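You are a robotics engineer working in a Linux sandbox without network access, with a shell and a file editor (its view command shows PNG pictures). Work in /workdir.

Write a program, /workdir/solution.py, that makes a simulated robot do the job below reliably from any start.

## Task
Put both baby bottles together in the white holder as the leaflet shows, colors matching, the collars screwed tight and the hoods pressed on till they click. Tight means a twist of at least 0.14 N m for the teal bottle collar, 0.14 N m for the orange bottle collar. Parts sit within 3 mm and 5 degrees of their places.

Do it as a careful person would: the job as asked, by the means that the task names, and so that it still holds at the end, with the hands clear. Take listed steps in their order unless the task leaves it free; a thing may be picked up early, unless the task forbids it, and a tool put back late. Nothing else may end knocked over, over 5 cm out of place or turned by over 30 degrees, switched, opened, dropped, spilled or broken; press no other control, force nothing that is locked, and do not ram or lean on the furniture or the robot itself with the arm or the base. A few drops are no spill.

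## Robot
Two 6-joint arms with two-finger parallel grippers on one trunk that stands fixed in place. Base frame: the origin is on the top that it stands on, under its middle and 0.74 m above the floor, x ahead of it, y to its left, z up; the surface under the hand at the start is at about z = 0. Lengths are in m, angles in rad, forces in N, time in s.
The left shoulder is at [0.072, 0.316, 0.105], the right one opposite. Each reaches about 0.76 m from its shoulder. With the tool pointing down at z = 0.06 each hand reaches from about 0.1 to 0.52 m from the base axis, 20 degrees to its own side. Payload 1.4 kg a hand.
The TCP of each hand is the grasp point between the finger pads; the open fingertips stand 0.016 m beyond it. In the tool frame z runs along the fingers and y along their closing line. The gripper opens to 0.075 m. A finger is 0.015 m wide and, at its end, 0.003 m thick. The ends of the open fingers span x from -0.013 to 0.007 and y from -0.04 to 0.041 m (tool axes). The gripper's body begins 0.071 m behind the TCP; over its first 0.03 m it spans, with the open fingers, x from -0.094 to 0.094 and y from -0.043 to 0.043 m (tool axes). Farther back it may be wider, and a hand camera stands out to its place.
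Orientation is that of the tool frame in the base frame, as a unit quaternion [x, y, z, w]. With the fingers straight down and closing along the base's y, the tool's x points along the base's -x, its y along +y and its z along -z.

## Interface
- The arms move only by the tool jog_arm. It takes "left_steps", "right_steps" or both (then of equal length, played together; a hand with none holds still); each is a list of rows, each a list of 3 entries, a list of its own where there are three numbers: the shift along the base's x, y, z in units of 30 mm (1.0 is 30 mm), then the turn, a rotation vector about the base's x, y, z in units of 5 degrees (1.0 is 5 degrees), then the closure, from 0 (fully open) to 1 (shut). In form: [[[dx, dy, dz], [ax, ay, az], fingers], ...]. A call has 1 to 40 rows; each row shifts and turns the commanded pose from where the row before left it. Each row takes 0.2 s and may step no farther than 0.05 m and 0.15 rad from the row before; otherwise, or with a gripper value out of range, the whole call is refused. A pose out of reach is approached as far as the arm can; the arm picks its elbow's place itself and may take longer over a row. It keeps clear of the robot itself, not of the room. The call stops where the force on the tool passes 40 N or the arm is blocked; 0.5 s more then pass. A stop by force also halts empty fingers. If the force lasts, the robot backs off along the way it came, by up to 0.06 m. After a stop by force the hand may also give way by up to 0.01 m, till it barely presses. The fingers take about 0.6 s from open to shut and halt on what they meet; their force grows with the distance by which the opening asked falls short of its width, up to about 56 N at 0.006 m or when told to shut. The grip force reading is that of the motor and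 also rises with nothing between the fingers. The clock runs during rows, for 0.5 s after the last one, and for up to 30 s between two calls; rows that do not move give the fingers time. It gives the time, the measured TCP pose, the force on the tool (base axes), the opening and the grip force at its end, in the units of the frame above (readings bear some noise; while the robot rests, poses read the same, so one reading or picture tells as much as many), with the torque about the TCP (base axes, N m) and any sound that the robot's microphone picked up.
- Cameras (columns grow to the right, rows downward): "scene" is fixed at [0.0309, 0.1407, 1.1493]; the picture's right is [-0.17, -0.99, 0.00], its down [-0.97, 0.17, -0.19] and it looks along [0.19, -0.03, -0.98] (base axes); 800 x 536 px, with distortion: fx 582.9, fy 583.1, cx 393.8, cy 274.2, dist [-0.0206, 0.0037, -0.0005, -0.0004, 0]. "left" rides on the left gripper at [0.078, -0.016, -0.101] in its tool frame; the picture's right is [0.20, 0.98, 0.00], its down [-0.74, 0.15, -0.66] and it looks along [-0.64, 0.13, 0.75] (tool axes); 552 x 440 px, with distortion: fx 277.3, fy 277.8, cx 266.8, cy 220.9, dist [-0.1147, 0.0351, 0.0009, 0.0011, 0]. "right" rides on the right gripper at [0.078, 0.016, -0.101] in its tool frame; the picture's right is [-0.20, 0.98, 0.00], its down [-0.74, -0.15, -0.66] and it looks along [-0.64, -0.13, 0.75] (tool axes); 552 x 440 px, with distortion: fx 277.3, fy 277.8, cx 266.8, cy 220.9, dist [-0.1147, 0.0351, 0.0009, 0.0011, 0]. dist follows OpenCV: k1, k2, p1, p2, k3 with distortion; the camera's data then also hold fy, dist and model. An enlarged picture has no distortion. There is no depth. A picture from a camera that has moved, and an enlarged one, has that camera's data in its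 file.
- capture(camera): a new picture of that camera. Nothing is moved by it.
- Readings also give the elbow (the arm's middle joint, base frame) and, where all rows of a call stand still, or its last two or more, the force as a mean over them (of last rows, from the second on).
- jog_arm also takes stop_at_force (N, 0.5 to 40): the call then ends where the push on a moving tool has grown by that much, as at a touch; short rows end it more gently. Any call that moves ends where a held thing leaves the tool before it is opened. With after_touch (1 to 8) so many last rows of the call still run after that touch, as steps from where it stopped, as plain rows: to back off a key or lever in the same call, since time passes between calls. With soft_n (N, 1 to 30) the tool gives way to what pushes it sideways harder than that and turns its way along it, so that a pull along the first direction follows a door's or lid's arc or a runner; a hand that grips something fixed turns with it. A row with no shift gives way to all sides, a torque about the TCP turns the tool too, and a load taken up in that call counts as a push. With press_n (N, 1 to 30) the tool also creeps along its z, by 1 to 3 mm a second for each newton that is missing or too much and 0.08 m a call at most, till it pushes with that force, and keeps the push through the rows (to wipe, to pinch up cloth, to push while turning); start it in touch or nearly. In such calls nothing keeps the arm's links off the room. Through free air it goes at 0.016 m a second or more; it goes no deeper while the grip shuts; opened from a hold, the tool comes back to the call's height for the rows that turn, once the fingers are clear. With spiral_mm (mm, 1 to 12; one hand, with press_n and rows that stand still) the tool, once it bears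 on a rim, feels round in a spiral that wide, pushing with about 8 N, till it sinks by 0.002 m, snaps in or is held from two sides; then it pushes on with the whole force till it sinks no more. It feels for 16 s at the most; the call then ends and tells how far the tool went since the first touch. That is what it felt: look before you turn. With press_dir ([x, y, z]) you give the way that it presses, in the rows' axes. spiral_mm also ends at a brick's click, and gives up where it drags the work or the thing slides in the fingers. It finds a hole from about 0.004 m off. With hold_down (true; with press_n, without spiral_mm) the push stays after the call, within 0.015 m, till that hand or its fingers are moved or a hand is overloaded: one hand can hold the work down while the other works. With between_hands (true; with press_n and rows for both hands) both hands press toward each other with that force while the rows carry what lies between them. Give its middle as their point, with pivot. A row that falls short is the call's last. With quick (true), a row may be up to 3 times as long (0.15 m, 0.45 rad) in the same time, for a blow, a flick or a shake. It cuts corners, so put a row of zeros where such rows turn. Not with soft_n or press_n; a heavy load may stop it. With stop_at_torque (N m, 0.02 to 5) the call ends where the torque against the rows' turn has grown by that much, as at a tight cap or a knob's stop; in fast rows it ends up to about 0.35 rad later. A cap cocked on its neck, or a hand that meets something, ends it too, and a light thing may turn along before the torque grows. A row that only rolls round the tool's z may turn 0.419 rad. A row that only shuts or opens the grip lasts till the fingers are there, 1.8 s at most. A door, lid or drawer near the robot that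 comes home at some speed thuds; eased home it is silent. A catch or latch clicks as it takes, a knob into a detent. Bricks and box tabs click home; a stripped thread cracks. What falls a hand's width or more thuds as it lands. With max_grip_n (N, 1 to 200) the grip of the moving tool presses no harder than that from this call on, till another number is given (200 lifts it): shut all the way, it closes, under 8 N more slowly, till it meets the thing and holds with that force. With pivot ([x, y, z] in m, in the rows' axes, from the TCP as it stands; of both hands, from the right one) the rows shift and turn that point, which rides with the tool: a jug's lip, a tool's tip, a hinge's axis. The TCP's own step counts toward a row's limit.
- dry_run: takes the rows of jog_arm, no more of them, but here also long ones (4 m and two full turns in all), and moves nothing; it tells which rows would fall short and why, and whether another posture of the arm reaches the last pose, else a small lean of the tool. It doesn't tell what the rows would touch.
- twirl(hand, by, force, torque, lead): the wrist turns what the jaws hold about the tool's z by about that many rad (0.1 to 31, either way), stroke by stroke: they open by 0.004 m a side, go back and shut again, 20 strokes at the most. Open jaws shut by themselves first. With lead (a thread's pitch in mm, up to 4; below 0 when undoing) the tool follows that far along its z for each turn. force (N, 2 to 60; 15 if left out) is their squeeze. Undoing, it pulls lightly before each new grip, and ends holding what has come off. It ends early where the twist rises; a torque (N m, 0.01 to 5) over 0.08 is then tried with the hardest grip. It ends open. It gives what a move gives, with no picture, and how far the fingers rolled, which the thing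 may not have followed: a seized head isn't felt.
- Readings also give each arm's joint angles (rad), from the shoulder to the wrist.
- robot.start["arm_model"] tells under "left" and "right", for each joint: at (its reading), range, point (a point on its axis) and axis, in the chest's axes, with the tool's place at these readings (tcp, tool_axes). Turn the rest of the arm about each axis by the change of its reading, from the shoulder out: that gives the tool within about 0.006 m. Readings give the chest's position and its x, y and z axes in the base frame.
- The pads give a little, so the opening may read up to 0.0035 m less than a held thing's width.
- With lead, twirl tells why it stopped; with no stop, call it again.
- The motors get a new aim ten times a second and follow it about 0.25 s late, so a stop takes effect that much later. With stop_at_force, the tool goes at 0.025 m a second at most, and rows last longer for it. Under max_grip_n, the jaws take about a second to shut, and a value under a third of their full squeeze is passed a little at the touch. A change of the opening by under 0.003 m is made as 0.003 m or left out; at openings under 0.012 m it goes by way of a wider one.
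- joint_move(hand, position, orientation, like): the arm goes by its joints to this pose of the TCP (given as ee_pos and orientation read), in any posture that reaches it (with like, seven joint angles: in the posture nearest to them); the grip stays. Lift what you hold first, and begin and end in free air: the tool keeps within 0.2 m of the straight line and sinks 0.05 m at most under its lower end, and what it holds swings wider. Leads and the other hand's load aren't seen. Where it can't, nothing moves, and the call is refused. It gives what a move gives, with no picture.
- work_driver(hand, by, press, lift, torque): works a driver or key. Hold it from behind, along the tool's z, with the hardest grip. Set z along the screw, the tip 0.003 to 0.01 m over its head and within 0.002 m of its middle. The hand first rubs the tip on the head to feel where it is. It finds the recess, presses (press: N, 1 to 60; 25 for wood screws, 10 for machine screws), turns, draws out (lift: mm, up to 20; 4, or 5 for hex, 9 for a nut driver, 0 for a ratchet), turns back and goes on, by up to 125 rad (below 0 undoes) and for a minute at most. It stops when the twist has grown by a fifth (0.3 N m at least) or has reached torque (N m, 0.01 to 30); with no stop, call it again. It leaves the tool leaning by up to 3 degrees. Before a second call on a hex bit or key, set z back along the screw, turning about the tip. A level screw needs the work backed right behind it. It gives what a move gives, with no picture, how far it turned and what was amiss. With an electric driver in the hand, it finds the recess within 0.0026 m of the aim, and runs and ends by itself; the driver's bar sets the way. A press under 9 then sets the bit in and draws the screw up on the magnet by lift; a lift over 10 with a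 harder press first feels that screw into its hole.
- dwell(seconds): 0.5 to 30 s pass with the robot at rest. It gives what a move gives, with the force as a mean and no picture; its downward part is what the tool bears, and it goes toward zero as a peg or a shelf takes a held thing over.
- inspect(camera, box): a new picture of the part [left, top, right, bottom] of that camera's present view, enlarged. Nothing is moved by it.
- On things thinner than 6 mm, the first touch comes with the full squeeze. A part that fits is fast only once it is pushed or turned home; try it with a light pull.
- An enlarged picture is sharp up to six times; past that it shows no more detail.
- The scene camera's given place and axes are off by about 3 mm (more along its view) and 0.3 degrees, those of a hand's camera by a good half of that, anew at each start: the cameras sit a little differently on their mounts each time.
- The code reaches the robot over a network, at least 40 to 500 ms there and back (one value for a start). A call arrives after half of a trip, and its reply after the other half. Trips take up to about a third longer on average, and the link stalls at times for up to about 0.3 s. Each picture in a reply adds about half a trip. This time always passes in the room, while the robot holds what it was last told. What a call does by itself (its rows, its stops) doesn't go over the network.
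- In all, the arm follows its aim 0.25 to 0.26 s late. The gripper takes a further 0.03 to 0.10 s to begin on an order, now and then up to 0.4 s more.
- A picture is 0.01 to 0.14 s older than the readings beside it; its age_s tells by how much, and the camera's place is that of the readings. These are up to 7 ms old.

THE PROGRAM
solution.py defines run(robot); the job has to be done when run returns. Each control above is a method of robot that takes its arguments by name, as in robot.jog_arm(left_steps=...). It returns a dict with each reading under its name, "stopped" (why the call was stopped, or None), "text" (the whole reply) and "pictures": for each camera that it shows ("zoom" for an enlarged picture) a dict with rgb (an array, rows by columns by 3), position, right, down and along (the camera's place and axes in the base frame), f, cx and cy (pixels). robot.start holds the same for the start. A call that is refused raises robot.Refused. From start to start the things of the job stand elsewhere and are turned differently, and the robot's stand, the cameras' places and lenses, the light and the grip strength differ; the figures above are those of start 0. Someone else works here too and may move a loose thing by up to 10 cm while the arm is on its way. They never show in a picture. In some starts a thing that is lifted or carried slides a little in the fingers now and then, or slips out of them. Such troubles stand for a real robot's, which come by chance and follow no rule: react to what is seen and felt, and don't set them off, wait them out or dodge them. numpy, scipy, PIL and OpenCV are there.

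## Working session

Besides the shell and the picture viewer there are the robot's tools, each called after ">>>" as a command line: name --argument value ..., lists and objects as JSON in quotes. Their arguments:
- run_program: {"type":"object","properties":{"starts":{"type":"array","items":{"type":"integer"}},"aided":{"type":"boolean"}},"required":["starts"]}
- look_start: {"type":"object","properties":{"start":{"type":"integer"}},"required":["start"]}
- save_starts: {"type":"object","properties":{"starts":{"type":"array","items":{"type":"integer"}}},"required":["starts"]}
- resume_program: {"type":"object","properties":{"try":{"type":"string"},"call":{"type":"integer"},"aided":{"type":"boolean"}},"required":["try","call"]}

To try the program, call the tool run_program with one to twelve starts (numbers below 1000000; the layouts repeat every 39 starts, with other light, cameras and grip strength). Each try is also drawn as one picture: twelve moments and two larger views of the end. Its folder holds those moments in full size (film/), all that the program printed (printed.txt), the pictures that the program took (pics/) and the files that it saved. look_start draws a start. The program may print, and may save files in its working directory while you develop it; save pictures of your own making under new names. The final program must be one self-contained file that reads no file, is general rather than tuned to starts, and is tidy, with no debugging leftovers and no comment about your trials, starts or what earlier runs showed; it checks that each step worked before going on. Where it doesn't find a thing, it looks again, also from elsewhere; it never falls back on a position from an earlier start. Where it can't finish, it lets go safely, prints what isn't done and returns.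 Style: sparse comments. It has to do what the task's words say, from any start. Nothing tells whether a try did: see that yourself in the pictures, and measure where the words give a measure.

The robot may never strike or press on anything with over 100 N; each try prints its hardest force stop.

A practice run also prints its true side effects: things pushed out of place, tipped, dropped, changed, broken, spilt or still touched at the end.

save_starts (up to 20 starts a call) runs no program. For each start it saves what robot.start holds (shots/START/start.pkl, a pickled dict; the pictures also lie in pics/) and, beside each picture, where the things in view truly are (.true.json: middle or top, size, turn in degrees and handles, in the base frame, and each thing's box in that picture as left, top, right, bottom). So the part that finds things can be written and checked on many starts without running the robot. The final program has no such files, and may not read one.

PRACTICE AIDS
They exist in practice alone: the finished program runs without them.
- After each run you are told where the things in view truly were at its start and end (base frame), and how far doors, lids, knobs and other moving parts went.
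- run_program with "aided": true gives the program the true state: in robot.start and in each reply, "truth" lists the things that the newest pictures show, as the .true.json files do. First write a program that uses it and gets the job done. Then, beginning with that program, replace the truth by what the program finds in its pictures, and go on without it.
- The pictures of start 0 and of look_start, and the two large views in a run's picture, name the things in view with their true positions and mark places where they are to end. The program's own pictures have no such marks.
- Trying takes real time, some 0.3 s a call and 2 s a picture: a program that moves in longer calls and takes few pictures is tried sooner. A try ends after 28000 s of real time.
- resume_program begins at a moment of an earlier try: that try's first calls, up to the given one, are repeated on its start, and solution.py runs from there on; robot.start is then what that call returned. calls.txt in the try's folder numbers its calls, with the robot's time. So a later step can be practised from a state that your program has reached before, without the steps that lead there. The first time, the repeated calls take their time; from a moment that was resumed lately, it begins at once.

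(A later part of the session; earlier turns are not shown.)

```bash
cd /workdir && cat src/kin.py src/vis.py
```

```text
import numpy as np
import cv2
from scipy.spatial.transform import Rotation as Rot

UP = np.array([0.0, 0.0, 1.0])


def unit(v):
    v = np.asarray(v, float)
    return v / np.maximum(np.linalg.norm(v, axis=-1, keepdims=True), 1e-12)


def rot(v):
    return Rot.from_rotvec(v).as_matrix()


def rotvec(R):
    return Rot.from_matrix(R).as_rotvec()


def pose(R, p):
    T = np.zeros(np.broadcast_shapes(np.shape(R)[:-2], np.shape(p)[:-1]) + (4, 4))
    T[..., :3, :3], T[..., :3, 3], T[..., 3, 3] = R, p, 1
    return T


def inv(T):
    return pose(T[:3, :3].T, -T[:3, :3].T @ T[:3, 3])


def tool_axes(heading, tilt=0.0):
    """Closing line level; the fingers lean from straight down toward the heading."""
    return rot(np.multiply.outer(heading, UP)) @ rot(np.multiply.outer(tilt, [0, -1, 0])) @ np.diag([-1.0, 1.0, -1.0])


class Kin:
    UPPER, FORE, BEND, WRIST, HAND, CRANK = 0.264, 0.25224, 0.24017, 0.074, 0.1663, 0.044
    LO = np.array([-2.583, -1.536, 0.035, -1.536, 0.035, -2.059])
    HI = np.array([3.019, 2.059, 3.054, 1.536, 3.107, 2.059])

    def __init__(self, side):
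        self.s = 1.0 if side == 'right' else -1.0
        self.base = np.array([0.06, -0.3 * self.s, 0.105])

    def chain(self, q):
        """Joint points, joint axes and tool pose for joint angles q (..., 6)."""
        q = np.asarray(q, float)
        a = self.s * q[..., 0]
        zero = np.zeros_like(a)
        out = np.stack([np.cos(a), np.sin(a), zero], -1)
        lat = np.stack([-np.sin(a), np.cos(a), zero], -1)
        ray = lambda t: out * np.sin(t)[..., None] + UP * np.cos(t)[..., None]
        sh = self.base + 0.02 * out
        el = sh + self.UPPER * ray(q[..., 1])
        w4 = el + self.FORE * ray(q[..., 1] + q[..., 2] - self.BEND)
        phi = q[..., 1] + q[..., 2] + q[..., 3]
        d, n = ray(phi), ray(phi + np.pi / 2)
        w5 = w4 + self.WRIST * d
        b = (self.s * (q[..., 4] - np.pi / 2))[..., None]
        z = d * np.cos(b) - lat * np.sin(b)
        y0 = lat * np.cos(b) + d * np.sin(b)
        c = (self.s * q[..., 5])[..., None]
        x = n * np.cos(c) + y0 * np.sin(c)
        R = np.stack([x, np.cross(z, x), z], -1)
        p = w5 + self.HAND * z + self.CRANK * x
        points = np.stack([self.base + 0 * sh, sh, el, w4, w5, w5], -2)
        axes = np.stack([self.s * UP + 0 * sh, lat, lat, lat, self.s * n, self.s * z], -2)
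        return points, axes, R, p

    def fk(self, q):
        return pose(*self.chain(q)[2:])

    def ik(self, R, p):
        """Joint angles (..., 6) with the elbow up, and the margin to the nearest limit."""
        R, p = np.asarray(R, float), np.asarray(p, float)
        x, z = R[..., 0], R[..., 2]
        w = p - self.HAND * z - self.CRANK * x - self.base
        a = np.arctan2(w[..., 1], w[..., 0])
        zero = np.zeros_like(a)
        out = np.stack([np.cos(a), np.sin(a), zero], -1)
        lat = np.stack([-np.sin(a), np.cos(a), zero], -1)
        dot = lambda u, v: np.sum(u * v, -1)
        b = -np.arcsin(np.clip(dot(z, lat), -1, 1))
        phi = (np.arctan2(dot(z, out), z[..., 2] + zero) + 0.8) % (2 * np.pi) - 0.8
        d = out * np.sin(phi)[..., None] + UP * np.cos(phi)[..., None]
        n = out * np.cos(phi)[..., None] - UP * np.sin(phi)[..., None]
        y0 = lat * np.cos(b)[..., None] + d * np.sin(b)[..., None]
        c = np.arctan2(dot(x, y0), dot(x, n))
        r = dot(w, out) - 0.02 - self.WRIST * np.sin(phi)
        h = w[..., 2] - self.WRIST * np.cos(phi)
        cos = (r * r + h * h - self.UPPER ** 2 - self.FORE ** 2) / (2 * self.UPPER * self.FORE)
        e = np.arccos(np.clip(cos, -1, 1))
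        q2 = np.arctan2(r, h) - np.arctan2(self.FORE * np.sin(e), self.UPPER + self.FORE * np.cos(e))
        q3 = e + self.BEND
        q = np.stack([self.s * a, q2, q3, phi - q2 - q3, np.pi / 2 + self.s * b, self.s * c], -1)
        margin = np.minimum(q - self.LO, self.HI - q).min(-1)
        return q, np.minimum(margin, np.where(np.abs(cos) < 1, e - 0.3, -1.0))


TINT = np.array([[-.7, .7, .2], [-.75, .45, .45], [.7, 0, -.7], [-.65, 0, .75], [0, .3, .95], [-.4, .2, .9]])
GREEN, TEAL, ORANGE, BLUE, WHITE, CREAM = range(6)


def twist(x):
    return pose(rot(x[3:]), x[:3])


def untwist(T):
    return np.r_[T[:3, 3], rotvec(T[:3, :3])]


def carry(T, P):
    return np.asarray(P) @ T[:3, :3].T + T[:3, 3]


class View:
    """An undistorted picture with its camera."""

    def __init__(self, pic):
        self.rgb, self.f, self.c = pic['rgb'], pic['f'], np.array([pic['cx'], pic['cy']])
        self.h, self.w = self.rgb.shape[:2]
        self.k = pic.get('dist')
        if self.k is not None:
            K = lambda fy: np.array([[self.f, 0, self.c[0]], [0, fy, self.c[1]], [0, 0, 1]])
            self.rgb = cv2.undistort(self.rgb, K(pic['fy']), np.asarray(self.k, float), None, K(self.f))
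        u, _, vt = np.linalg.svd(np.stack([pic['right'], pic['down'], pic['along']], 1))
        self.T = pose(u @ vt, pic['position'])
        self.blurs = {}

    def soft(self, sigma):
        if sigma not in self.blurs:
            self.blurs[sigma] = cv2.GaussianBlur(self.rgb.astype(np.float32), (0, 0), sigma) + 12
        return self.blurs[sigma]

    def logs(self, sigma):
        if -sigma not in self.blurs:
            self.blurs[-sigma] = np.log(self.soft(sigma))
        return self.blurs[-sigma]

    def edginess(self, uv, n, tint, blur):
        step = sample(self.logs(blur), uv - 1.3 * blur * n) - sample(self.logs(blur), uv + 1.3 * blur * n)
        r = np.clip(contrast(step, tint), 0, None) * self.inside(uv)
        return r / (r + 0.15)

    def pixel(self, C):
        return self.f * C[..., :2] / np.maximum(C[..., 2:], 1e-3) + self.c

    def distort(self, uv):
        r2 = np.minimum(np.sum((uv - self.c) ** 2, -1, keepdims=True) / self.f ** 2, 2)
        return uv if self.k is None else self.c + (uv - self.c) * (1 + self.k[0] * r2 + self.k[1] * r2 ** 2)

    def project(self, P):
        return self.pixel(carry(inv(self.T), P))

    def inside(self, uv, edge=2):
        return (uv[..., 0] > edge) & (uv[..., 0] < self.w - 1 - edge) & (uv[..., 1] > edge) & (uv[..., 1] < self.h - 1 - edge)

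    def at_height(self, uv, z):
        d = np.concatenate([(np.asarray(uv, float) - self.c) / self.f, np.ones(np.shape(uv)[:-1] + (1,))], -1) @ self.T[:3, :3].T
        return self.T[:3, 3] + d * ((z - self.T[2, 3]) / d[..., 2:])


def sample(image, uv):
    uv = uv.astype(np.float32)
    return cv2.remap(image, uv[..., 0], uv[..., 1], cv2.INTER_LINEAR, borderMode=cv2.BORDER_REPLICATE)


def circle_edge(r, z, tint, sign=1, n=48, centre=(0, 0)):
    """Edge samples: point, tangent, direction away from the tinted side, tint."""
    a = (np.arange(n) + 0.5) * 2 * np.pi / n
    out = np.stack([np.cos(a), np.sin(a), 0 * a], 1)
    return np.c_[r * out + [centre[0], centre[1], z], np.cross(UP, out), sign * out, np.full(n, tint)]


def line_edge(a, b, out, tint, n):
    a, b = np.asarray(a, float), np.asarray(b, float)
    t = ((np.arange(n) + 0.5) / n)[:, None]
    return np.c_[a + (b - a) * t, np.tile(np.r_[unit(b - a), out, tint], (n, 1))]


class Holder:
    HALF, TOP, HOLE, RING, BORE = (0.0996, 0.0476), 0.032, 0.052, 0.0377, 0.0305

    def edges(self, eye):
        (a, b), z = self.HALF, self.TOP
        E = []
        for x, tint in ((-self.HOLE, TEAL), (self.HOLE, ORANGE)):
            E += [circle_edge(self.RING, z, tint, 1, 48, (x, 0)), circle_edge(self.BORE, z, tint, -1, 32, (x, 0))]
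        for s in (-1, 1):
            if s * eye[1] < b:
                E.append(line_edge([-a, s * b, z], [a, s * b, z], [0, s, 0], WHITE, 40))
            if s * eye[0] < a:
                E.append(line_edge([s * a, -b, z], [s * a, b, z], [s, 0, 0], WHITE, 20))
        return np.vstack(E)

    def hides(self, eye, P, reach, grow):
        """Whether the points lie below the top and behind or inside the block."""
        d = P - eye
        ta, tb = (np.array([[-self.HALF[0], -self.HALF[1], 0], [*self.HALF, self.TOP + grow]])[:, None] - eye) / (d + 1e-12)
        return np.minimum(ta, tb).max(1) < np.minimum(np.maximum(ta, tb).min(1), reach)


class Lathe:
    """A solid of revolution; profile and rings (r, z, tint, side of the tint) in mm."""

    def __init__(self, profile, tint, rings=()):
        P = np.array(profile, float) / 1000
        self.P = np.vstack([[0, P[0, 1]], P, [0, P[-1, 1]]])
        self.step = np.diff(self.P, axis=0)
        self.normal = unit(self.step[:, ::-1] * [1, -1])
        self.tint = np.broadcast_to(tint, len(self.step))
        self.rings, self.radius, self.height = rings, P[:, 0].max(), P[-1, 1]

    def hides(self, eye, P, reach=1.0, grow=0.0):
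        """Whether the rays from the eye to P, times reach, pass through the solid."""
        d = (P - eye)[:, None]
        keep = self.step[:, 1] > 0
        (r, z), (dr, dz) = self.P[:-1][keep].T, self.step[keep].T
        rise = np.where(np.abs(d[..., 2]) < 1e-9, 1e-9, d[..., 2])
        ta, tb = (z - eye[2]) / rise, (z + dz - eye[2]) / rise
        lo, hi = np.maximum(np.minimum(ta, tb), 0), np.minimum(np.maximum(ta, tb), np.reshape(reach, (-1, 1)))
        r0, r1 = r + grow + dr / dz * (eye[2] - z), dr / dz * rise
        a, b, c = np.sum(d[..., :2] ** 2, -1) - r1 ** 2, d[..., :2] @ eye[:2] - r0 * r1, eye[:2] @ eye[:2] - r0 ** 2
        mid = np.clip(-b / np.where(np.abs(a) < 1e-12, 1e-12, a), lo, hi)
        least = np.minimum.reduce([(a * t + 2 * b) * t + c for t in (lo, hi, mid)])
        return ((least < 0) & (lo < hi)).any(1)

    def edges(self, eye):
        E, rho, phi = [], np.hypot(*eye[:2]) + 1e-9, np.arctan2(eye[1], eye[0])
        facing = lambda C, n: n[0] * np.sum((eye - C[:, :3]) * C[:, 6:9], 1) + n[1] * (eye[2] - C[:, 2]) > 0
        for i in range(1, len(self.step)):
            (r, z), na, nb = self.P[i], self.normal[i - 1], self.normal[i]
            if na[0] * nb[1] - na[1] * nb[0] > 0:
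                C = circle_edge(r, z, min(self.tint[i - 1:i + 1]), 1, int(r / 0.0005) + 8)
                C = C[facing(C, na) != facing(C, nb)]
                C[:, 6:9] = unit(C[:, 6:9] * (na + nb)[0] + UP * (na + nb)[1])
                E.append(C)
            if nb[0] > 0 and abs(cos := (r - nb[1] * (eye[2] - z) / nb[0]) / rho) < 1:
                for a in (phi - np.arccos(cos), phi + np.arccos(cos)):
                    spun = lambda p: [p[0] * np.cos(a), p[0] * np.sin(a), p[1]]
                    n = int(np.linalg.norm(self.step[i]) / 0.003) + 1
                    E.append(line_edge(spun(self.P[i]), spun(self.P[i + 1]), spun(nb), self.tint[i], n))
        E = np.vstack(E)
        ray = unit(E[:, :3] - eye)
        out = unit(np.cross(ray, E[:, 3:6]))
        out *= np.sign(np.sum(out * E[:, 6:9], 1))[:, None]
        E = [E[~self.hides(eye, E[:, :3] + 0.0004 * out, 3.0)]]
        for r, z, tint, side in self.rings:
            C = circle_edge(r / 1000, z / 1000, tint, -1, int(r * 2) + 8)
            if side:
                C = C[np.sum(C[:, 6:9] * unit(C[:, :3] - eye), 1) > 0.2]
                C[:, 6:9] = -side * UP
            E.append(C[~self.hides(eye, C[:, :3] + 0.0015 * unit(eye - C[:, :3]))])
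        return np.vstack(E)


def image_edges(view, E, T):
    """Pixel, outward normal and camera point of edge samples E of a body at T in the camera frame."""
    C = carry(T, E[:, :3])
    uv = view.pixel(C)
    t = unit(view.pixel(C + 1e-4 * E[:, 3:6] @ T[:3, :3].T) - uv)
    n = np.stack([t[:, 1], -t[:, 0]], 1)
    away = view.pixel(C + 1e-4 * E[:, 6:9] @ T[:3, :3].T) - uv
    return uv, n * np.where(np.sum(n * away, 1) < 0, -1, 1)[:, None], C


def contrast(d, tint):
    """How strongly colour steps d (..., 3) speak for an edge of the tint; cream may be lighter or darker than its ground."""
    return np.maximum(np.sum(d * TINT[tint].astype(np.float32), -1), (tint == CREAM) * 0.3 * np.linalg.norm(d, axis=-1) - 0.03)


def responses(view, uv, n, tint, step, half):
    """Edge strength along each normal at offsets -half..half steps."""
    sigma = 0.8 if step < 1.5 else 2 ** round(np.log2(step * 0.6))
    s = np.arange(-half - 4, half + 5) * step
    t = np.stack([-n[:, 1], n[:, 0]], 1) * 1.5 * step
    line = uv[:, None] + n[:, None] * s[None, :, None]
    col = sum(sample(view.soft(sigma), line + k * t[:, None]) for k in (-1, 0, 1)) / 3
    d = 2 * (col[:, 3:-5] - col[:, 5:-3]) / (col[:, :-8] + col[:, 8:])
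    return contrast(d, tint[:, None]) * view.inside(line[:, 4:-4])


def find_edges(view, uv, n, tint, step, half):
    """Offset in pixels of the likeliest edge on each normal, and its weight."""
    r = responses(view, uv, n, tint, step, half)
    k = np.arange(-half, half + 1)
    peak = np.zeros_like(r, bool)
    peak[:, 1:-1] = (r[:, 1:-1] >= r[:, :-2]) & (r[:, 1:-1] > r[:, 2:])
    strength = np.clip(r, 0, None) ** 2
    strength = strength / (strength + 0.12 ** 2)
    i = np.clip(np.argmax(peak * strength * np.exp(-(k / half) ** 2), 1), 1, 2 * half - 1)
    rows = np.arange(len(r))
    lo, mid, hi = r[rows, i - 1], r[rows, i], r[rows, i + 1]
    shift = np.clip(0.5 * (lo - hi) / np.minimum(lo - 2 * mid + hi, -1e-6), -0.5, 0.5)
    return (k[i] + shift) * step, peak[rows, i] * strength[rows, i]


def edge_jacobian(view, C, n, T):
    """Change of the normal offsets with a small twist of the body in its own frame."""
    g = np.c_[n, -np.sum(n * C[:, :2], 1) / C[:, 2]] * (view.f / C[:, 2:]) @ T[:3, :3]
    return np.c_[g, np.cross(carry(inv(T), C), g)]


def search(view, E, T, cov, rng, keep=3):
    """The poses near T, within its covariance, whose outline best follows the picture's edges."""
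    E = E[::len(E) // 130 + 1]
    uv, n, C = image_edges(view, E, T)
    val, vec = np.linalg.eigh(cov)
    root = vec * np.sqrt(np.clip(val, 0, None))
    _, reach, axes = np.linalg.svd(edge_jacobian(view, C, n, T) @ root / np.sqrt(len(E)), full_matrices=False)
    blur = float(np.clip(2 ** np.round(np.log2(reach[0] / 3 + 1e-3)), 1, 8))
    active = reach > blur / 2
    Z = rng.normal(0, 1.3, (1500, 6)) * active
    for _ in range(3):
        X = Z @ axes @ root.T
        P = view.pixel(carry(T, E[:, :3] @ np.swapaxes(rot(X[:, 3:]), 1, 2) + X[:, None, :3]))
        score = view.edginess(P, n, E[:, 9].astype(int), blur).mean(1) - 0.002 * np.sum(Z ** 2, 1)
        best = []
        for _ in range(keep):
            best.append(np.argmax(score))
            score[np.linalg.norm((Z - Z[best[-1]]) * reach, axis=1) < 2 * blur] -= 1
        Z = np.repeat(Z[best], 150, 0)
        Z += rng.normal(0, 1, Z.shape) * np.minimum(blur / (reach + 1e-6), 0.7) * (np.arange(len(Z)) % 150 > 0)[:, None]
        blur = max(blur / 2, 1.0)
    return X[best]


class Fit:
    """Pose of a shape in the camera frame from a prior (T, cov), with what the picture alone says about it."""

    def __init__(self, view, shape, T, cov, hidden, rng):
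        self.view, self.shape, self.prior, self.cov, self.hidden = view, shape, T, cov + np.eye(6) * 1e-10, hidden
        self.T, self.quality, self.seen, self.surprise = T, 0.0, 0.0, 0.0
        E, share = self.visible(T)
        if len(E) >= 15:
            tries = [self.refine(x) for x in search(view, E, T, cov, rng)]
            self.T, self.quality, self.seen, self.surprise, self.info = max(tries, key=lambda t: t[1] * t[2] - 0.002 * t[3])

    def visible(self, T):
        E = self.shape.edges(inv(T)[:3, 3])
        C = carry(T, E[:, :3])
        good = self.view.inside(self.view.pixel(C), 4) & (C[:, 2] > 0.02) & ~self.hidden(carry(self.view.T, C))
        return E[good], good.mean()

    def refine(self, x):
        stiff = np.linalg.inv(self.cov)
        for i, step in enumerate((2, 2, 1.4, 1, 1)):
            T = self.prior @ twist(x)
            if i in (0, 2):
                E, share = self.visible(T)
            if len(E) < 15:
                return T, 0.0, share, 0.0, np.zeros((6, 6))
            uv, n, C = image_edges(self.view, E, T)
            d, w = find_edges(self.view, uv, n, E[:, 9].astype(int), step, 4)
            J, dx = edge_jacobian(self.view, C, n, T), np.zeros(6)
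            for scale in (2, 1.4, 1, 1):
                weight = w / (1 + ((d - J @ dx) / (1.3 * step * scale)) ** 2) ** 2
                info = J.T @ (J * weight[:, None]) / 1.5
                dx = np.linalg.solve(info + stiff, J.T @ (weight * d) / 1.5 - stiff @ x)
            x = untwist(twist(x) @ twist(dx))
        quality = np.mean(np.minimum(2 * w, 1) * (np.abs(d - J @ dx) < 1.5))
        return self.prior @ twist(x), quality, share, x @ stiff @ x, info

    def tempered(self, noise):
        """Pose and covariance, allowing for errors of that covariance in what the picture says."""
        stiff, damp = np.linalg.inv(self.cov), np.linalg.inv(np.eye(6) + self.info @ noise)
        cov = np.linalg.inv(stiff + damp @ self.info)
        return self.prior @ twist(cov @ damp @ (stiff + self.info) @ untwist(inv(self.prior) @ self.T)), (cov + cov.T) / 2
```

```bash
cd /workdir && cat src/arm.py src/cal.py
```

```text
def adjoint(T):
    R, (x, y, z) = T[:3, :3], T[:3, 3]
    A = np.zeros((6, 6))
    A[:3, :3] = A[3:, 3:] = R
    A[:3, 3:] = np.array([[0, -z, y], [z, 0, -x], [-y, x, 0]]) @ R
    return A


def shifted(T, d):
    T = np.array(T)
    T[..., :3, 3] += d
    return T


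def lifted(T, z):
    return shifted(T, np.multiply.outer(z, UP))


def standing(p):
    return pose(np.eye(3), p)


def gap(A, B):
    return np.linalg.norm(A[:3, 3] - B[:3, 3]), np.linalg.norm(rotvec(A[:3, :3] @ B[:3, :3].T))


class Block:
    """A box or a round post (half sizes r, r, h) to keep clear of."""

    def __init__(self, T, half, round=False):
        self.T, self.half, self.round = T, np.asarray(half, float), round
        self.back, self.reach = inv(T), np.linalg.norm(self.half)

    def corners(self):
        return carry(self.T, np.mgrid[-1:2:2, -1:2:2, -1:2:2].reshape(3, -1).T * self.half)

    def distance(self, P):
        L = np.abs(carry(self.back, P))
        if self.round:
            d = np.stack([np.hypot(L[..., 0], L[..., 1]) - self.half[0], L[..., 2] - self.half[2]], -1)
        else:
            d = L - self.half
        return np.linalg.norm(np.maximum(d, 0), axis=-1) + np.minimum(d.max(-1), 0)


def post(x, y, r, top):
    return Block(standing([x, y, 0]), [r, r, top], True)


def rod(a, b, r):
    a, b = np.asarray(a, float), np.asarray(b, float)
    return Block(pose(frame_along(b - a), (a + b) / 2), [r, r, np.linalg.norm(b - a) / 2], True)


def frame_along(z):
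    """Axes with the given z and a level y."""
    z = unit(z)
    y = np.cross(UP, z) if abs(z[2]) < 0.8 else np.cross(z, [1, 0, 0])
    return np.stack([np.cross(unit(y), z), unit(y), z], 1)


# Balls (x, y beyond the pad, z, radius) that cover a finger, and the rest of the hand.
FINGER = np.array([(3.5, 1.5, 12.5, 3.5), (-3, 1.5, 12.5, 3.5), (3, 2, 5, 4), (-4, 2, 5, 4), (-10, 2, 4, 4),
                   (2, 3, -4, 5), (-8, 3, -4, 5), (-17, 3, -6, 5), (0, 6, -16, 7), (-14, 6, -16, 7), (-28, 6, -20, 7),
                   (-3, 9, -30, 10), (-22, 9, -30, 10), (-42, 9, -35, 10), (-6, 14, -48, 14), (-32, 14, -48, 14),
                   (-58, 14, -50, 14), (-82, 14, -57, 13)]) / 1000
PALM = np.array([(x, y, -76, 16) for x in (-7, -32, -57, -82) for y in (-29, 0, 29)] +
                [(-44, 0, -108, 34), (-44, 0, -140, 33), (-44, 0, -175, 32), (-85, 0, -98, 20)]) / 1000
STALK = np.array([(0, 3, -117, 12), (22, 7, -116, 12), (44, 11, -114, 12), (64, 14, -112, 12), (87, 17, -110, 22)]) / 1000
FIXTURES = [post(0, 0, 0.057, 0.13), rod([0, 0, 0.1], [-0.2, 0, 0.55], 0.035)]
for _y in (-0.3, 0.3):
    FIXTURES += [post(0.06, _y, 0.052, 0.15), Block(standing([0.06, _y, 0]), [0.038, 0.102, 0.022])]


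class Arm:
    """One arm, with a model of how its true pose differs from its readings."""
    DEG, STIFF = np.pi / 180, np.array([330, 330, 330, 12, 12, 12])
    MEAN = np.r_[0, 0, 0, np.array([0, -0.5, 0, 0, 0, 0, 0, 0, 0, 0.16, 0.16, 0.5, 0.5]) * DEG]
    SIGMA = np.r_[0.006, 0.006, 0.005, np.array([0.5, 0.8, 0.4, 0.7, 0.8, 1.0, 2.5, 3, 2.5, 0.06, 0.08, 0.4, 0.6]) * DEG]

    def __init__(self, side):
        self.side, self.kin = side, Kin(side)
        self.error = self.MEAN.copy()
        self.closure, self.opening = 0.0, 0.075

    def sag(self, q, error):
        P, A, R, p = self.kin.chain(q)
        masses = [(1.2, (P[..., 1, :] + P[..., 2, :]) / 2), (1.0, (P[..., 2, :] + P[..., 3, :]) / 2),
                  (0.45, (P[..., 3, :] + P[..., 4, :]) / 2), (1.0, p + R @ [-0.042, 0, -0.113])]
        dq = np.zeros(np.shape(q)) + error[6:12]
        for j in range(1, 5):
            moment = sum(m * (c - P[..., j, :]) for m, c in masses[j - 1:])
            dq[..., j] += error[11 + j] * 9.81 * np.sum(A[..., j, :] * np.cross(UP, moment), -1)
        return dq

    def footing(self, error):
        return standing(self.kin.base) @ twist(error[:6]) @ standing(-self.kin.base)

    def true(self, q, error=None):
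        error = self.error if error is None else error
        return self.footing(error) @ self.kin.fk(q + self.sag(q, error))

    def jacobian(self, q):
        back = inv(self.true(q))
        return np.stack([untwist(back @ self.true(q, self.error + d)) / 1e-4 for d in np.eye(16) * 1e-4], 1)

    def solve(self, T):
        """Joint readings that truly put the tool at T (..., 4, 4), and their margin to limits and singularities."""
        T = inv(self.footing(self.error)) @ T
        true, margin = self.kin.ik(T[..., :3, :3], T[..., :3, 3])
        q = true - self.sag(true - self.error[6:12], self.error)
        return q, np.where(margin < -0.2, margin, self.freedom(q))

    def levers(self, q):
        """Torque on each joint from a newton that pushes the tool upward."""
        P, A, _, p = self.kin.chain(q)
        return np.cross(A, p[..., None, :] - P)[..., 2]

    def leaning(self, q, force):
        """The aim at which the soft joints, held at q, push down with that force."""
        return q - force * self.levers(q) / self.STIFF

    def freedom(self, q):
        P = self.kin.chain(q)[0]
        out = np.sum((P[..., 4, :2] - P[..., 0, :2]) * unit(P[..., 1, :2] - P[..., 0, :2]), -1)
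        lo, hi = np.maximum(self.kin.LO, [-2.2, -9, 0.5, -9, 0.25, -9]), np.minimum(self.kin.HI, [2.2, 9, 9, 9, 2.89, 9])
        return np.minimum(np.minimum(q - lo, hi - q).min(-1), (out - 0.06) * 4)

    def hand_balls(self, opening):
        fingers = FINGER + [0, opening / 2, 0, 0]
        return np.vstack([fingers, fingers * [1, -1, 1, 1], PALM, STALK * [1, self.kin.s, 1, 1]])

    def balls(self, q, opening=None, load=None):
        """Centres (..., n, 3) and radii of balls that cover the links, the hand and a load (balls in tool axes)."""
        P, A, R, p = self.kin.chain(q + self.sag(q, self.error))
        sh, el, w4, w5 = (P[..., i, :] for i in range(1, 5))
        knee = el + 0.045 * np.cross(unit(w4 - el), A[..., 1, :])
        links = [(sh + (el - sh) * t, 0.045) for t in (0.25, 0.5, 0.75)] + [(el, 0.055), (knee, 0.05)]
        links += [(knee + (w4 - knee) * t, 0.04) for t in (0.2, 0.4, 0.6, 0.8)]
        links += [(w4, 0.047), (w5 - 0.055 * self.kin.s * A[..., 4, :], 0.045)]
        hand = self.hand_balls(self.opening if opening is None else opening)
        if load is not None:
            hand = np.vstack([hand, load])
        C = np.concatenate([np.stack([c for c, _ in links], -2), p[..., None, :] + hand[:, :3] @ np.swapaxes(R, -1, -2)], -2)
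        return carry(self.footing(self.error), C), np.r_[[r for _, r in links], hand[:, 3]]


LINKS = 11
SHY = 0.012  # The controller keeps the hand this far from the robot's body.


def clearance(arm, Q, blocks, other=None, opening=None, load=None, tips=1, floor=0.0):
    """Least distance, up to 0.05 m, of the arm at each of Q (n, 6) from the blocks, the table and both arms."""
    C, r = arm.balls(Q, opening, load)
    D = C[..., 2] - r - floor
    D[:, :3] = 0.05
    fingers = np.s_[:, LINKS:LINKS + 2 * len(FINGER)]
    D[fingers] = D[fingers] * tips + 0.004 * (tips - 1)
    D = np.minimum(D, 0.05)
    for b in blocks + FIXTURES:
        R = r + SHY * (b in FIXTURES) * (np.arange(len(r)) >= LINKS)
        near = np.linalg.norm(C - b.T[:3, 3], axis=-1) < b.reach + R + 0.05
        if np.allclose(b.T[:2, 3], arm.kin.base[:2]):
            near[:, :4] = False
        if near.any():
            D[near] = np.minimum(D[near], b.distance(C[near]) - np.broadcast_to(R, near.shape)[near])
    D = D.min(1)
    free = np.r_[LINKS:LINKS + 2 * len(FINGER) + 12, LINKS + 2 * len(FINGER) + len(PALM):len(r)]
    own = np.linalg.norm(C[:, free, None] - C[:, None, :9], axis=-1) - r[free, None] - r[:9]
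    D = np.minimum(D, own.min((1, 2)) + 0.004)
    if other is not None:
        O, s = other
        for c, radius in zip(O, s):
            near = np.linalg.norm(C[:, [3, 7, 9, LINKS]] - c, axis=-1).min(1) < 0.3
            if near.any():
                D[near] = np.minimum(D[near], (np.linalg.norm(C[near] - c, axis=-1) - r).min(1) - radius - 0.008)
    return D


LEVER = np.array([0.45, 0.45, 0.4, 0.27, 0.2, 0.13])


def between(a, b, step=0.02):
    n = int(np.linalg.norm((b - a) * LEVER) / step) + 1
    return a + (b - a) * np.linspace(0, 1, n + 1)[:, None]


def find_route(arm, start, goal, room, rng, margin=0.02):
    """Joint waypoints from start to goal that keep the margin, or less only close to the ends; None if there are none."""
    ends = np.array([start, goal])
    tight, cramped = room(ends) - 0.003, arm.freedom(ends) - 0.01

    def ok(Q):
        away = np.linalg.norm((Q[:, None] - ends) * LEVER, axis=-1)
        need = np.minimum(margin, (tight + 0.25 * np.maximum(away - 0.02, 0)).min(1))
        return (room(Q) >= need) & (arm.freedom(Q) >= np.minimum(0.02, (cramped + 0.2 * away).min(1)))

    def clear(a, b):
        return ok(between(a, b)).all()

    def grow(tree, target):
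        i = int(np.argmin(np.linalg.norm((np.array([q for q, _ in tree]) - target) * LEVER, axis=1)))
        Q = between(tree[i][0], target)
        good = ok(Q)
        n = len(Q) if good.all() else int(np.argmin(good))
        for k in sorted({*range(5, n, 5), n - 1} if n > 1 else ()):
            tree.append((Q[k], i))
            i = len(tree) - 1
        return n == len(Q), n > 1

    def trace(tree):
        i, out = len(tree) - 1, []
        while i is not None:
            out.append(tree[i][0])
            i = tree[i][1]
        return out

    if clear(start, goal):
        return [start, goal]
    trees = [[(start, None)], [(goal, None)]]
    for i in range(500):
        a, b = trees[i % 2], trees[1 - i % 2]
        target = start + (goal - start) * rng.uniform(0, 1) + rng.normal(0, 0.2 + i / 400, 6) - [0, 0.25, 0.25, 0, 0, 0]
        if grow(a, np.clip(target, arm.kin.LO, arm.kin.HI))[1] and grow(b, a[-1][0])[0]:
            path = trace(trees[0])[::-1] + trace(trees[1])
            out, k = [start], 0
            while k < len(path) - 1:
                k = next((j for j in range(len(path) - 1, k + 1, -1) if clear(path[k], path[j])), k + 1)
                out.append(path[k])
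            return out
    return None


def spread(*sigmas):
    """Covariance of a twist from three lengths in mm and three angles in degrees."""
    return np.diag((np.array(sigmas) * np.repeat([1e-3, np.pi / 180], 3)) ** 2)


def loose(T, mm=3.0, height=1.0, turn=3.0, lean=0.5, round=True):
    """Covariance of a thing at T that rests on something: unsure mainly along the table."""
    A = np.kron(np.eye(2), T[:3, :3].T)
    cov = A @ spread(mm, mm, height, lean, lean, turn) @ A.T
    if round:
        cov[5], cov[:, 5] = 0, 0
    return cov


def seen_from(T, cov):
    """A covariance in the frame in which T is given, in the frame of T."""
    A = adjoint(inv(T))
    return A @ cov @ A.T


class Calibration:
    """Kalman filter over the errors of both arms and all cameras, with the holder as the target."""
    SLOT = {'left': slice(0, 22), 'right': slice(22, 44), 'scene': slice(44, 50)}
    NOISE = spread(0.35, 0.35, 0.35, 0.1, 0.1, 0.1)

    def __init__(self, arms, mounts):
        self.arms, self.mounts = arms, mounts
        hand = np.r_[Arm.SIGMA ** 2, np.diag(spread(1.7, 1.7, 2.5, 0.2, 0.2, 0.2))]
        self.x = np.r_[Arm.MEAN, np.zeros(6), Arm.MEAN, np.zeros(15)]
        self.P = np.diag(np.r_[hand, hand, np.diag(spread(3, 3, 6, 0.3, 0.3, 0.3)), np.zeros(3)])

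    def camera(self, name, q, x=None):
        e = (self.x if x is None else x)[self.SLOT[name]]
        mount = self.mounts[name] @ twist(e[-6:])
        return mount if name == 'scene' else self.arms[name].true(q, e[:16]) @ mount

    def holder(self, x=None):
        x = self.x if x is None else x
        return pose(rot([0, 0, x[52]]), [x[50], x[51], 0])

    def loosen(self, mm, T=None):
        """The holder may have shifted by so much, from T if that is given."""
        self.P[50:, 50:] += np.diag(np.array([1e-3, 1e-3, 5e-3]) * mm) ** 2
        if T is not None:
            self.x[50:] = T[0, 3], T[1, 3], np.arctan2(T[1, 0], T[0, 0])

    def expect(self, name, q, x=None):
        """The holder in the camera frame and how it changes with the state."""
        x = self.x if x is None else x
        view = lambda x: inv(self.camera(name, q, x)) @ self.holder(x)
        T, J = view(x), np.zeros((6, len(x)))
        for i in np.r_[self.SLOT[name], 50:53]:
            J[:, i] = untwist(inv(T) @ view(x + 1e-5 * np.eye(len(x))[i])) / 1e-5
        return T, J

    def prior(self, name, q):
        T, J = self.expect(name, q)
        return T, J @ self.P @ J.T + seen_from(T, self.NOISE)

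    def doubt(self, name, q):
        """Covariance of the camera's pose, in its own frame."""
        T, J = self.expect(name, q)
        return seen_from(inv(T), J[:, :50] @ self.P[:50, :50] @ J[:, :50].T) + self.NOISE

    def update(self, name, q, T, info):
        """Take in a sighting of the holder, unless it contradicts the others."""
        noise = 2 * np.linalg.inv(info + np.eye(6)) + seen_from(T, self.NOISE)
        x = self.x
        for _ in range(3):
            guess, J = self.expect(name, q, x)
            miss = untwist(inv(guess) @ T) + J @ (x - self.x)
            S = J @ self.P @ J.T + noise
            gain = self.P @ J.T @ np.linalg.inv(S)
            x = self.x + gain @ miss
        self.surprise = miss @ np.linalg.solve(S, miss)
        if self.surprise > 45:
            return False
        self.x, self.P = x, self.P - gain @ S @ gain.T
        for side, arm in self.arms.items():
            arm.error = self.x[self.SLOT[side]][:16]
        return True
```

```bash
cd /workdir && cat src/parts.py src/find.py
```

```text
def bottle_shape(h, tint):
    profile = [(25, 0), (28, 3), (28, h - 41.3), (28.1, h - 41.2), (28.1, h - 25.4), (28, h - 25.3), (21.3, h - 15.5), (21.3, h)]
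    return Lathe(profile, [WHITE] * 4 + [tint] + [WHITE] * 4, [(28.1, h - 41.2, tint, 1), (28.1, h - 25.4, tint, -1)])


def vent_shape(h):
    return Lathe([(3, 0), (5, 2), (5, h - 41), (17.4, h - 20), (17.4, h - 11), (21, h - 11), (21, h - 8), (10, h - 8), (10, h)], BLUE)


def teat_shape():
    return Lathe([(21, 0), (21, 3), (17.2, 3), (15.3, 15), (6.2, 25.4), (6.1, 34.2), (3.8, 38)], CREAM)


def collar_shape(tint):
    return Lathe([(27.9, 0), (27.9, 10.5), (23.7, 10.5), (23.7, 20)], tint, [(17.4, 20, tint, 0)])


def hood_shape(tint):
    return Lathe([(28, 0), (28, 18.3), (17.2, 44), (13.4, 48)], tint)


class Squashed:
    """A shape squeezed along its y."""

    def __init__(self, shape, ratio):
        self.shape, self.scale = shape, np.array([1, ratio, 1])

    def edges(self, eye):
        return self.shape.edges(eye / self.scale) * np.r_[self.scale, self.scale, 1 / self.scale, 1]


class Part:
    """A part with its pose and that pose's covariance: in the base frame, or in the frame of the tool that holds it."""

    # Holds, the proper one first: height (below zero: from the top), how far out on the fingers, width there.
    HOLDS = {'bottle': [(-0.033, 0.002, 0.056), (0.025, 0.002, 0.056)], 'teat': [(0.015, 0.008, 0.033), (0.031, 0.01, 0.0125)],
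             'vent': [(-0.0095, 0.004, 0.042), (-0.05, 0.009, 0.01), (0.022, 0.012, 0.01)],
             'collar': [(0.012, 0.008, 0.056)], 'hood': [(0.014, 0.008, 0.056)]}

    def __init__(self, name, kind, shape):
        self.name, self.kind, self.shape = name, kind, shape
        self.tint, self.soft, self.holds = shape.tint[0], kind in ('teat', 'hood'), self.HOLDS[kind]
        self.squeeze = {'teat': 7, 'hood': 10}.get(kind, 20)
        self.T = self.cov = self.hand = self.last = None
        self.seated, self.members, self.refuted, self.failed = False, [self], [], []
        self.use(self.holds[0])

    def use(self, hold):
        self.level, self.tip, self.width = hold[0] % self.shape.height, *hold[1:]
        self.span = min(self.width + 0.02, 0.075)

    def looks(self):
        squeezed = self.soft and self.hand is not None and self.width > 0.02
        return Squashed(self.shape, np.clip((self.hand.opening + 0.0005) / self.width, 0.75, 1)) if squeezed else self.shape

    def spread(self, *sigmas):
        """Covariance of shifts, and of turns about the place of the grip."""
        return seen_from(standing(-self.level * UP), spread(*sigmas, 0))

    def grasp(self, heading, tilt):
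        """Tool poses in the part's frame."""
        R = tool_axes(heading, tilt)
        return pose(R, self.level * UP - self.tip * R[..., 2])

    def attitudes(self):
        """The ways in which the part can lie on the table, the usual one first."""
        slant = np.degrees(np.arctan2(self.shape.height - 0.013, 0.016))
        tilts = {'bottle': (0, 90), 'vent': (slant,), 'teat': (0, 115), 'collar': (0, 180, 90), 'hood': (0, 180, 113)}[self.kind]
        return [self.on_table(R) for R in rot(np.radians(tilts)[:, None] * [0, 1, 0])]

    def on_table(self, R):
        return pose(R, -R @ (self.level * UP) * [1, 1, 0] - (self.outline() @ R[2]).min() * UP)

    def rest(self, T):
        self.T, self.hand = pose(frame_along(T[:3, 2]), T[:3, 3]), None

    def lose(self, T):
        self.last, self.T, self.hand = carry(T, self.level * UP), None, None

    def refute(self):
        self.refuted.append((carry(self.T, self.level * UP), self.T[:3, 2]))
        self.lose(self.T)

    def headroom(self, T):
        """How far the fingers must rise from their grip to pass over the part at T."""
        return carry(T, self.outline())[:, 2].max() - carry(T, self.level * UP)[2] + 0.03

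    def outline(self):
        return np.vstack([circle_edge(r, z, 0, n=14)[:, :3] for r, z in self.shape.P[1:-1]])

    def blocks(self):
        P, out = self.shape.P, []
        cuts = {'vent': (0, self.shape.height - 0.04), 'teat': (0, 0.004, 0.024), 'hood': (0, 0.032)}.get(self.kind, (0,))
        for lo, hi in zip(cuts, cuts[1:] + (self.shape.height,)):
            r = np.interp(np.linspace(lo + 1e-4, hi - 1e-4, 50), P[1:-1, 1], P[1:-1, 0]).max()
            out.append(Block(self.T @ standing([0, 0, (lo + hi) / 2]), [r, r, (hi - lo) / 2], True))
        return out

    def balls(self):
        """Balls in the part's frame that roughly fill it."""
        P, out = self.shape.P, []
        for z in np.arange(0.006, self.shape.height, 0.012):
            r = np.interp(np.linspace(z - 0.006, z + 0.006, 9), P[1:-1, 1], P[1:-1, 0]).max()
            turns = np.arange(8) * np.pi / 4 if r > 0.01 else [0]
            out += [[max(r - 0.007, 0) * np.cos(a), max(r - 0.007, 0) * np.sin(a), z, 0.007] for a in turns]
        return np.array(out)


class Stack:
    """A hole of the holder, the parts that belong there, and the heights of those that are in place."""
    FLOOR, PITCH, TRAVEL = 0.006, 0.003, 0.006
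    hand, soft = None, False

    def __init__(self, colour, tint, size, x, height):
        self.colour, self.x, self.level = colour, x, height / 1000
        self.parts = [Part(f'{size} bottle', 'bottle', bottle_shape(height, tint)), Part(f'{size} vent', 'vent', vent_shape(height + 1)),
                      Part('teat', 'teat', teat_shape()), Part(f'{colour} collar', 'collar', collar_shape(tint)),
                      Part(f'{colour} hood', 'hood', hood_shape(tint))]
        self.members, self.fast, self.T, self.cov = {}, set(), None, None
        self.turned, self.running = 0.0, None

    def height(self, part):
        """Where the part comes to rest before it is screwed or pressed."""
        return {'bottle': 0, 'vent': 0.01, 'teat': self.level + 0.003, 'collar': self.level - 0.005, 'hood': self.level + 0.001}[part.kind]

    def above(self, z):
        return standing(carry(self.T, self.level * UP) + (z - self.level) * UP)

    def rest(self, T):
        self.T = T
        for part, z in self.members.items():
            part.T = T @ standing(z * UP)

    def steady(self):
        """Take the stack to stand upright under its rim, as it does when left alone."""
        self.rest(standing([*self.above(0)[:2, 3], self.FLOOR]))
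        self.cov = loose(self.T, 1.5, 0.5, 0, 0.4)

    def looks(self):
        return self

    def outline(self):
        P = np.vstack([part.outline() + z * UP for part, z in self.members.items()])
        return P[P[:, 2] > self.level - 0.05]

    def edges(self, eye):
        out = []
        for part, z in self.members.items():
            E = part.shape.edges(eye - z * UP) + np.r_[z * UP, np.zeros(7)]
            for other, h in self.members.items():
                if other is not part:
                    E = E[~other.shape.hides(eye - h * UP, E[:, :3] - h * UP, 0.985, 0.0005)]
            out.append(E)
        return np.vstack(out)


def ramp(x, lo, hi):
    return np.clip((x - lo) / (hi - lo), 0, 1)


def placed(x, y, heading):
    return pose(rot(np.multiply.outer(heading, UP)), np.stack(np.broadcast_arrays(x, y, 0.0), -1))


class Sheet:
    """A flat shape given by its corners."""

    def __init__(self, corners, tint):
        self.corners = C = np.array(corners, float)
        sides = zip(C, np.roll(C, -1, 0))
        self.E = np.vstack([line_edge(a, b, unit((a + b) / 2 - C.mean(0)), tint, int(np.linalg.norm(b - a) / 0.006)) for a, b in sides])

    def edges(self, eye):
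        return self.E


LEAFLET = Sheet([[0, -0.21, 0.002], [0, 0.21, 0.002], [0.141, 0.21, 0.265], [0.141, -0.21, 0.265]], WHITE)
STAND = Sheet([[-0.135, -0.034, 0.006], [0.135, -0.034, 0.006], [0.135, 0.034, 0.006], [-0.135, 0.034, 0.006]], GREEN)


class Chart(View):
    """Pictures from one place, joined as if taken straight down, a pixel to a millimetre of the table."""
    FAR, LEFT, SIZE = 0.95, 0.95, (1900, 1000)

    def __init__(self, eye):
        super().__init__(dict(rgb=np.zeros((*self.SIZE[::-1], 3), np.uint8), f=eye[2] * 1000, position=eye,
                              cx=(self.LEFT - eye[1]) * 1000, cy=(self.FAR - eye[0]) * 1000,
                              right=[0, -1, 0], down=[-1, 0, 0], along=[0, 0, -1]))
        self.known = np.zeros((self.h, self.w), bool)

    def shown(self, view, balls):
        """The homography from the view, and which pixels of the chart it shows past the balls."""
        mask = np.zeros((view.h, view.w), np.uint8)
        mask[4:-4, 4:-4] = 1
        C = carry(inv(view.T), balls[:, :3])
        for centre, radius in zip(C, balls[:, 3]):
            if centre[2] > radius:
                cv2.circle(mask, np.round(view.pixel(centre)).astype(int).tolist(), int(view.f * radius / centre[2] * 1.05), 0, -1)
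        K = lambda v: np.array([[v.f, 0, v.c[0]], [0, v.f, v.c[1]], [0, 0, 1]])
        H = K(self) @ self.T[:3, :3].T @ view.T[:3, :3] @ np.linalg.inv(K(view))
        ahead = np.add.outer(*(np.arange(n) * g for n, g in zip(self.SIZE[::-1], np.linalg.inv(H)[2, 1::-1]))) > -np.linalg.inv(H)[2, 2]
        return H, (cv2.warpPerspective(mask, H, self.SIZE, flags=cv2.INTER_NEAREST) > 0) & ahead

    def add(self, view, balls):
        H, shown = self.shown(view, balls)
        new = shown & ~self.known
        self.rgb[new] = cv2.warpPerspective(view.rgb, H, self.SIZE, flags=cv2.INTER_CUBIC)[new]
        self.known |= shown

    def colour(self):
        """Maps of how much each pixel looks like each tint, judged against the table around it."""
        self.blurs = {}
        self.sure = cv2.erode(self.known.astype(np.uint8), np.ones((7, 7), np.uint8)).astype(np.float32)
        R, G, B = cv2.split(self.logs(1.0))
        C = np.dstack([R - G, B - G, G])
        small, sure, middle = C[::4, ::4], self.sure[::4, ::4] > 0, np.s_[108:212, 112:362]
        table = wood = np.median(small[middle][sure[middle]], 0)
        vivid = np.clip(-wood[1] / 0.58, 0.85, 2.5)
        for sigma, within in ((15, [0.1, 0.25, 0.6]), (12, [0.05, 0.1, 0.5])):
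            bare = (sure & (np.abs(small - table) < np.multiply(within, vivid)).all(2)).astype(np.float32)
            blur = lambda image: cv2.GaussianBlur(image, (0, 0), sigma)
            table = (blur(small * bare[..., None]) + 1e-3 * wood) / (blur(bare) + 1e-3)[..., None]
        red, blue, light = cv2.split((C - cv2.resize(table, self.SIZE)).astype(np.float32))
        red, blue = red / vivid ** 0.5, blue / vivid
        pale, cold, lit = blue - 2 * red - 0.2 * light, ramp(-red, 0.27, 0.37), ramp(light, -1.0, -0.7)
        maps = {TEAL: ramp(-red - blue, -0.05, 0.2) * ramp(-red, 0.3, 0.5), ORANGE: ramp(red, 0.06, 0.18) * ramp(-blue, 0.15, 0.35),
                BLUE: ramp(blue + red, 0.0, 0.12) * ramp(blue, 0.3, 0.5) * ramp(-red, 0.22, 0.34),
                GREEN: cold * ramp(red, -0.8, -0.6) * ramp(-blue, -0.62, -0.5) * ramp(blue, 0.08, 0.25) * lit,
                WHITE: ramp(pale, 0.2, 0.45) * (1 - cold) * lit, CREAM: ramp(pale, 0.08, 0.22) * (1 - cold) * lit}
        self.maps = {tint: (m * self.sure).astype(np.float32) for tint, m in maps.items()}
        self.odd = (np.hypot(red, blue) > 0.4).astype(np.float32) * lit * self.sure
        grain = cv2.GaussianBlur(np.abs(G - cv2.GaussianBlur(G, (0, 0), 4)), (0, 0), 3)
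        self.busy = ramp(grain, 0.025, 0.05) * ramp(-np.hypot(red, blue), -0.5, -0.35) * self.sure
        top = np.argwhere(cv2.morphologyEx(bare, cv2.MORPH_OPEN, np.ones((9, 9))))
        self.table = np.zeros_like(self.sure)
        if len(top):
            cv2.fillPoly(self.table, [cv2.convexHull(4 * top[:, ::-1].astype(np.int32))], 1)
        for image in (self.odd, self.busy, self.maps[ORANGE]):
            image *= self.table
        self.near = cv2.dilate(self.table, np.ones((121, 121)))

    def on_table(self, p):
        return -0.1 < p[0] < 0.8 and sample(self.near, self.project([[[*p[:2], 0]]]))[0, 0] > 0.5

    def bare(self, P):
        """Whether the points (m, n, 3) lie over the table, 0.05 m or more from its edge."""
        return sample(cv2.erode(self.table, np.ones((101, 101))), self.project(P * [1, 1, 0])) > 0.5

    def clutter(self, width):
        """Outlines of the patches that are not table and are that many mm wide at least."""
        odd = cv2.morphologyEx(self.odd, cv2.MORPH_CLOSE, np.ones((width // 6, width // 6))) > 0.5
        odd = cv2.morphologyEx(odd.astype(np.uint8), cv2.MORPH_OPEN, np.ones((width, width)))
        return cv2.findContours(odd, cv2.RETR_EXTERNAL, cv2.CHAIN_APPROX_SIMPLE)[0]

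    def plain(self, points):
        """Whether the chart shows an even ground at all the points."""
        uv = self.project(points)[None]
        return sample(self.sure, uv).min() > 0.5 and np.ptp(sample(self.logs(1.0), uv)[..., 1]) < 0.2

    def hidden(self, P):
        return sample(self.sure, self.project(P)[None])[0] < 0.5

    def outline(self, shape, T):
        T = inv(self.T) @ T
        E = shape.edges(inv(T)[:3, 3])
        uv, n, C = image_edges(self, E, T)
        weight = np.linalg.norm(self.pixel(C + 0.001 * E[:, 3:6] @ T[:3, :3].T) - uv, axis=1)
        return uv, n, E[:, 9].astype(int), weight, self.T[2, 3] - C[:, 2].mean()

    def hull(self, points):
        return cv2.convexHull(np.clip(self.project(points), -5000, 5000).astype(np.int32))

    def cover(self, hull, grow):
        for image in (self.sure, self.odd, self.busy, *self.maps.values()):
            cv2.fillPoly(image, [hull], 0)
            cv2.polylines(image, [hull], True, 0, 2 * grow)

    def seeds(self, tint, size):
        """Pixels amid patches of the tint that are about that many mm wide."""
        image = np.maximum(self.maps[tint], 0.6 * self.busy) if tint == CREAM else self.maps[tint]
        small = cv2.resize(image, None, fx=0.25, fy=0.25, interpolation=cv2.INTER_AREA)
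        small = cv2.GaussianBlur(small, (0, 0), size / 12) - cv2.GaussianBlur(small, (0, 0), size / 5)
        peaks = (small == cv2.dilate(small, np.ones((int(size / 8) * 2 + 1,) * 2))) & (small > 0.05)
        uv = np.argwhere(peaks)[:, ::-1] * 4 + 1.5
        return uv[np.argsort(-small[peaks])]

    def slide(self, shape, T, reach, step):
        """How well its tints fill the shape's outline at best, and where, when it is slid over the table from T."""
        uv, n, tints, weight, height = self.outline(shape, T)
        shifts = np.stack(np.meshgrid(*[np.arange(-reach, reach + 1, step)] * 2), -1).reshape(-1, 1, 2)
        score = np.zeros(len(shifts))
        for tint in np.unique(tints):
            pick = np.flatnonzero(tints == tint)[::2]
            inner, outer = (sample(self.maps[tint], uv[pick] + shifts + n[pick] * d * step) for d in (-1.0, 0.8))
            edge = self.edginess(uv[pick] + shifts, n[pick], tint, 2.0) * sample(self.sure, uv[pick] + shifts)
            score += (inner * (1 - outer) + edge) @ weight[pick] / weight.sum()
        best = np.argmax(score)
        return score[best], shifted(T, np.r_[-shifts[best, 0, ::-1], 0] * (self.T[2, 3] - height) / self.f)

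    def support(self, shape, T):
        """Share of the visible outline that the picture bears out, that outline's length and its share of the whole."""
        uv, n, tints, weight, _ = self.outline(shape, T)
        seen = weight * sample(self.sure, uv[None])[0]
        edge = np.clip(responses(self, uv, n, tints, 1.3, 2).max(1), 0, None) ** 2
        inner = uv - np.multiply.outer([3, 6], n)
        fill = np.choose(tints, [sample(self.maps[tint], inner).max(0) for tint in range(len(TINT))])
        return seen @ ((0.5 + 0.5 * fill) * edge / (edge + 0.07 ** 2)) / (seen.sum() + 1e-9), seen.sum(), seen.sum() / weight.sum()

    def match(self, shape, tint, rest, size, reach, step, turns, rng, most=8):
        """Sightings (share borne out, length and share of the outline seen, pose) of a shape that rests on the table in the given way."""
        round = isinstance(shape, Lathe)
        middle = carry(rest, shape.edges(9 * UP)[:, :3]).mean(0)
        spots = [p for p in self.at_height(self.seeds(tint, size), middle[2]) if self.on_table(p)]
        found, out = [], []
        for spot in spots[:most]:
            starts = placed(*spot[:2], turns[:1] if round and abs(rest[2, 2]) > 0.99 else turns) @ shifted(rest, -middle * [1, 1, 0])
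            found.append(max((self.slide(shape, T, reach, step) for T in starts), key=lambda s: s[0]))
        for score, T in sorted(found, key=lambda s: -s[0])[:4]:
            if score > 0.15:
                T = self.slide(shape, T, reach // 2, step)[1]
                cov = loose(T, step, 1.0, np.degrees(turns[1] - turns[0]) / 2, 0.3, round)
                T = self.T @ Fit(self, shape, inv(self.T) @ T, cov, self.hidden, rng).T
                share, length, seen = self.support(shape, T)
                if seen > 0.4:
                    out.append((share, length, seen, T))
        return sorted(out, key=lambda s: -s[1] * (s[0] - 0.3))
```

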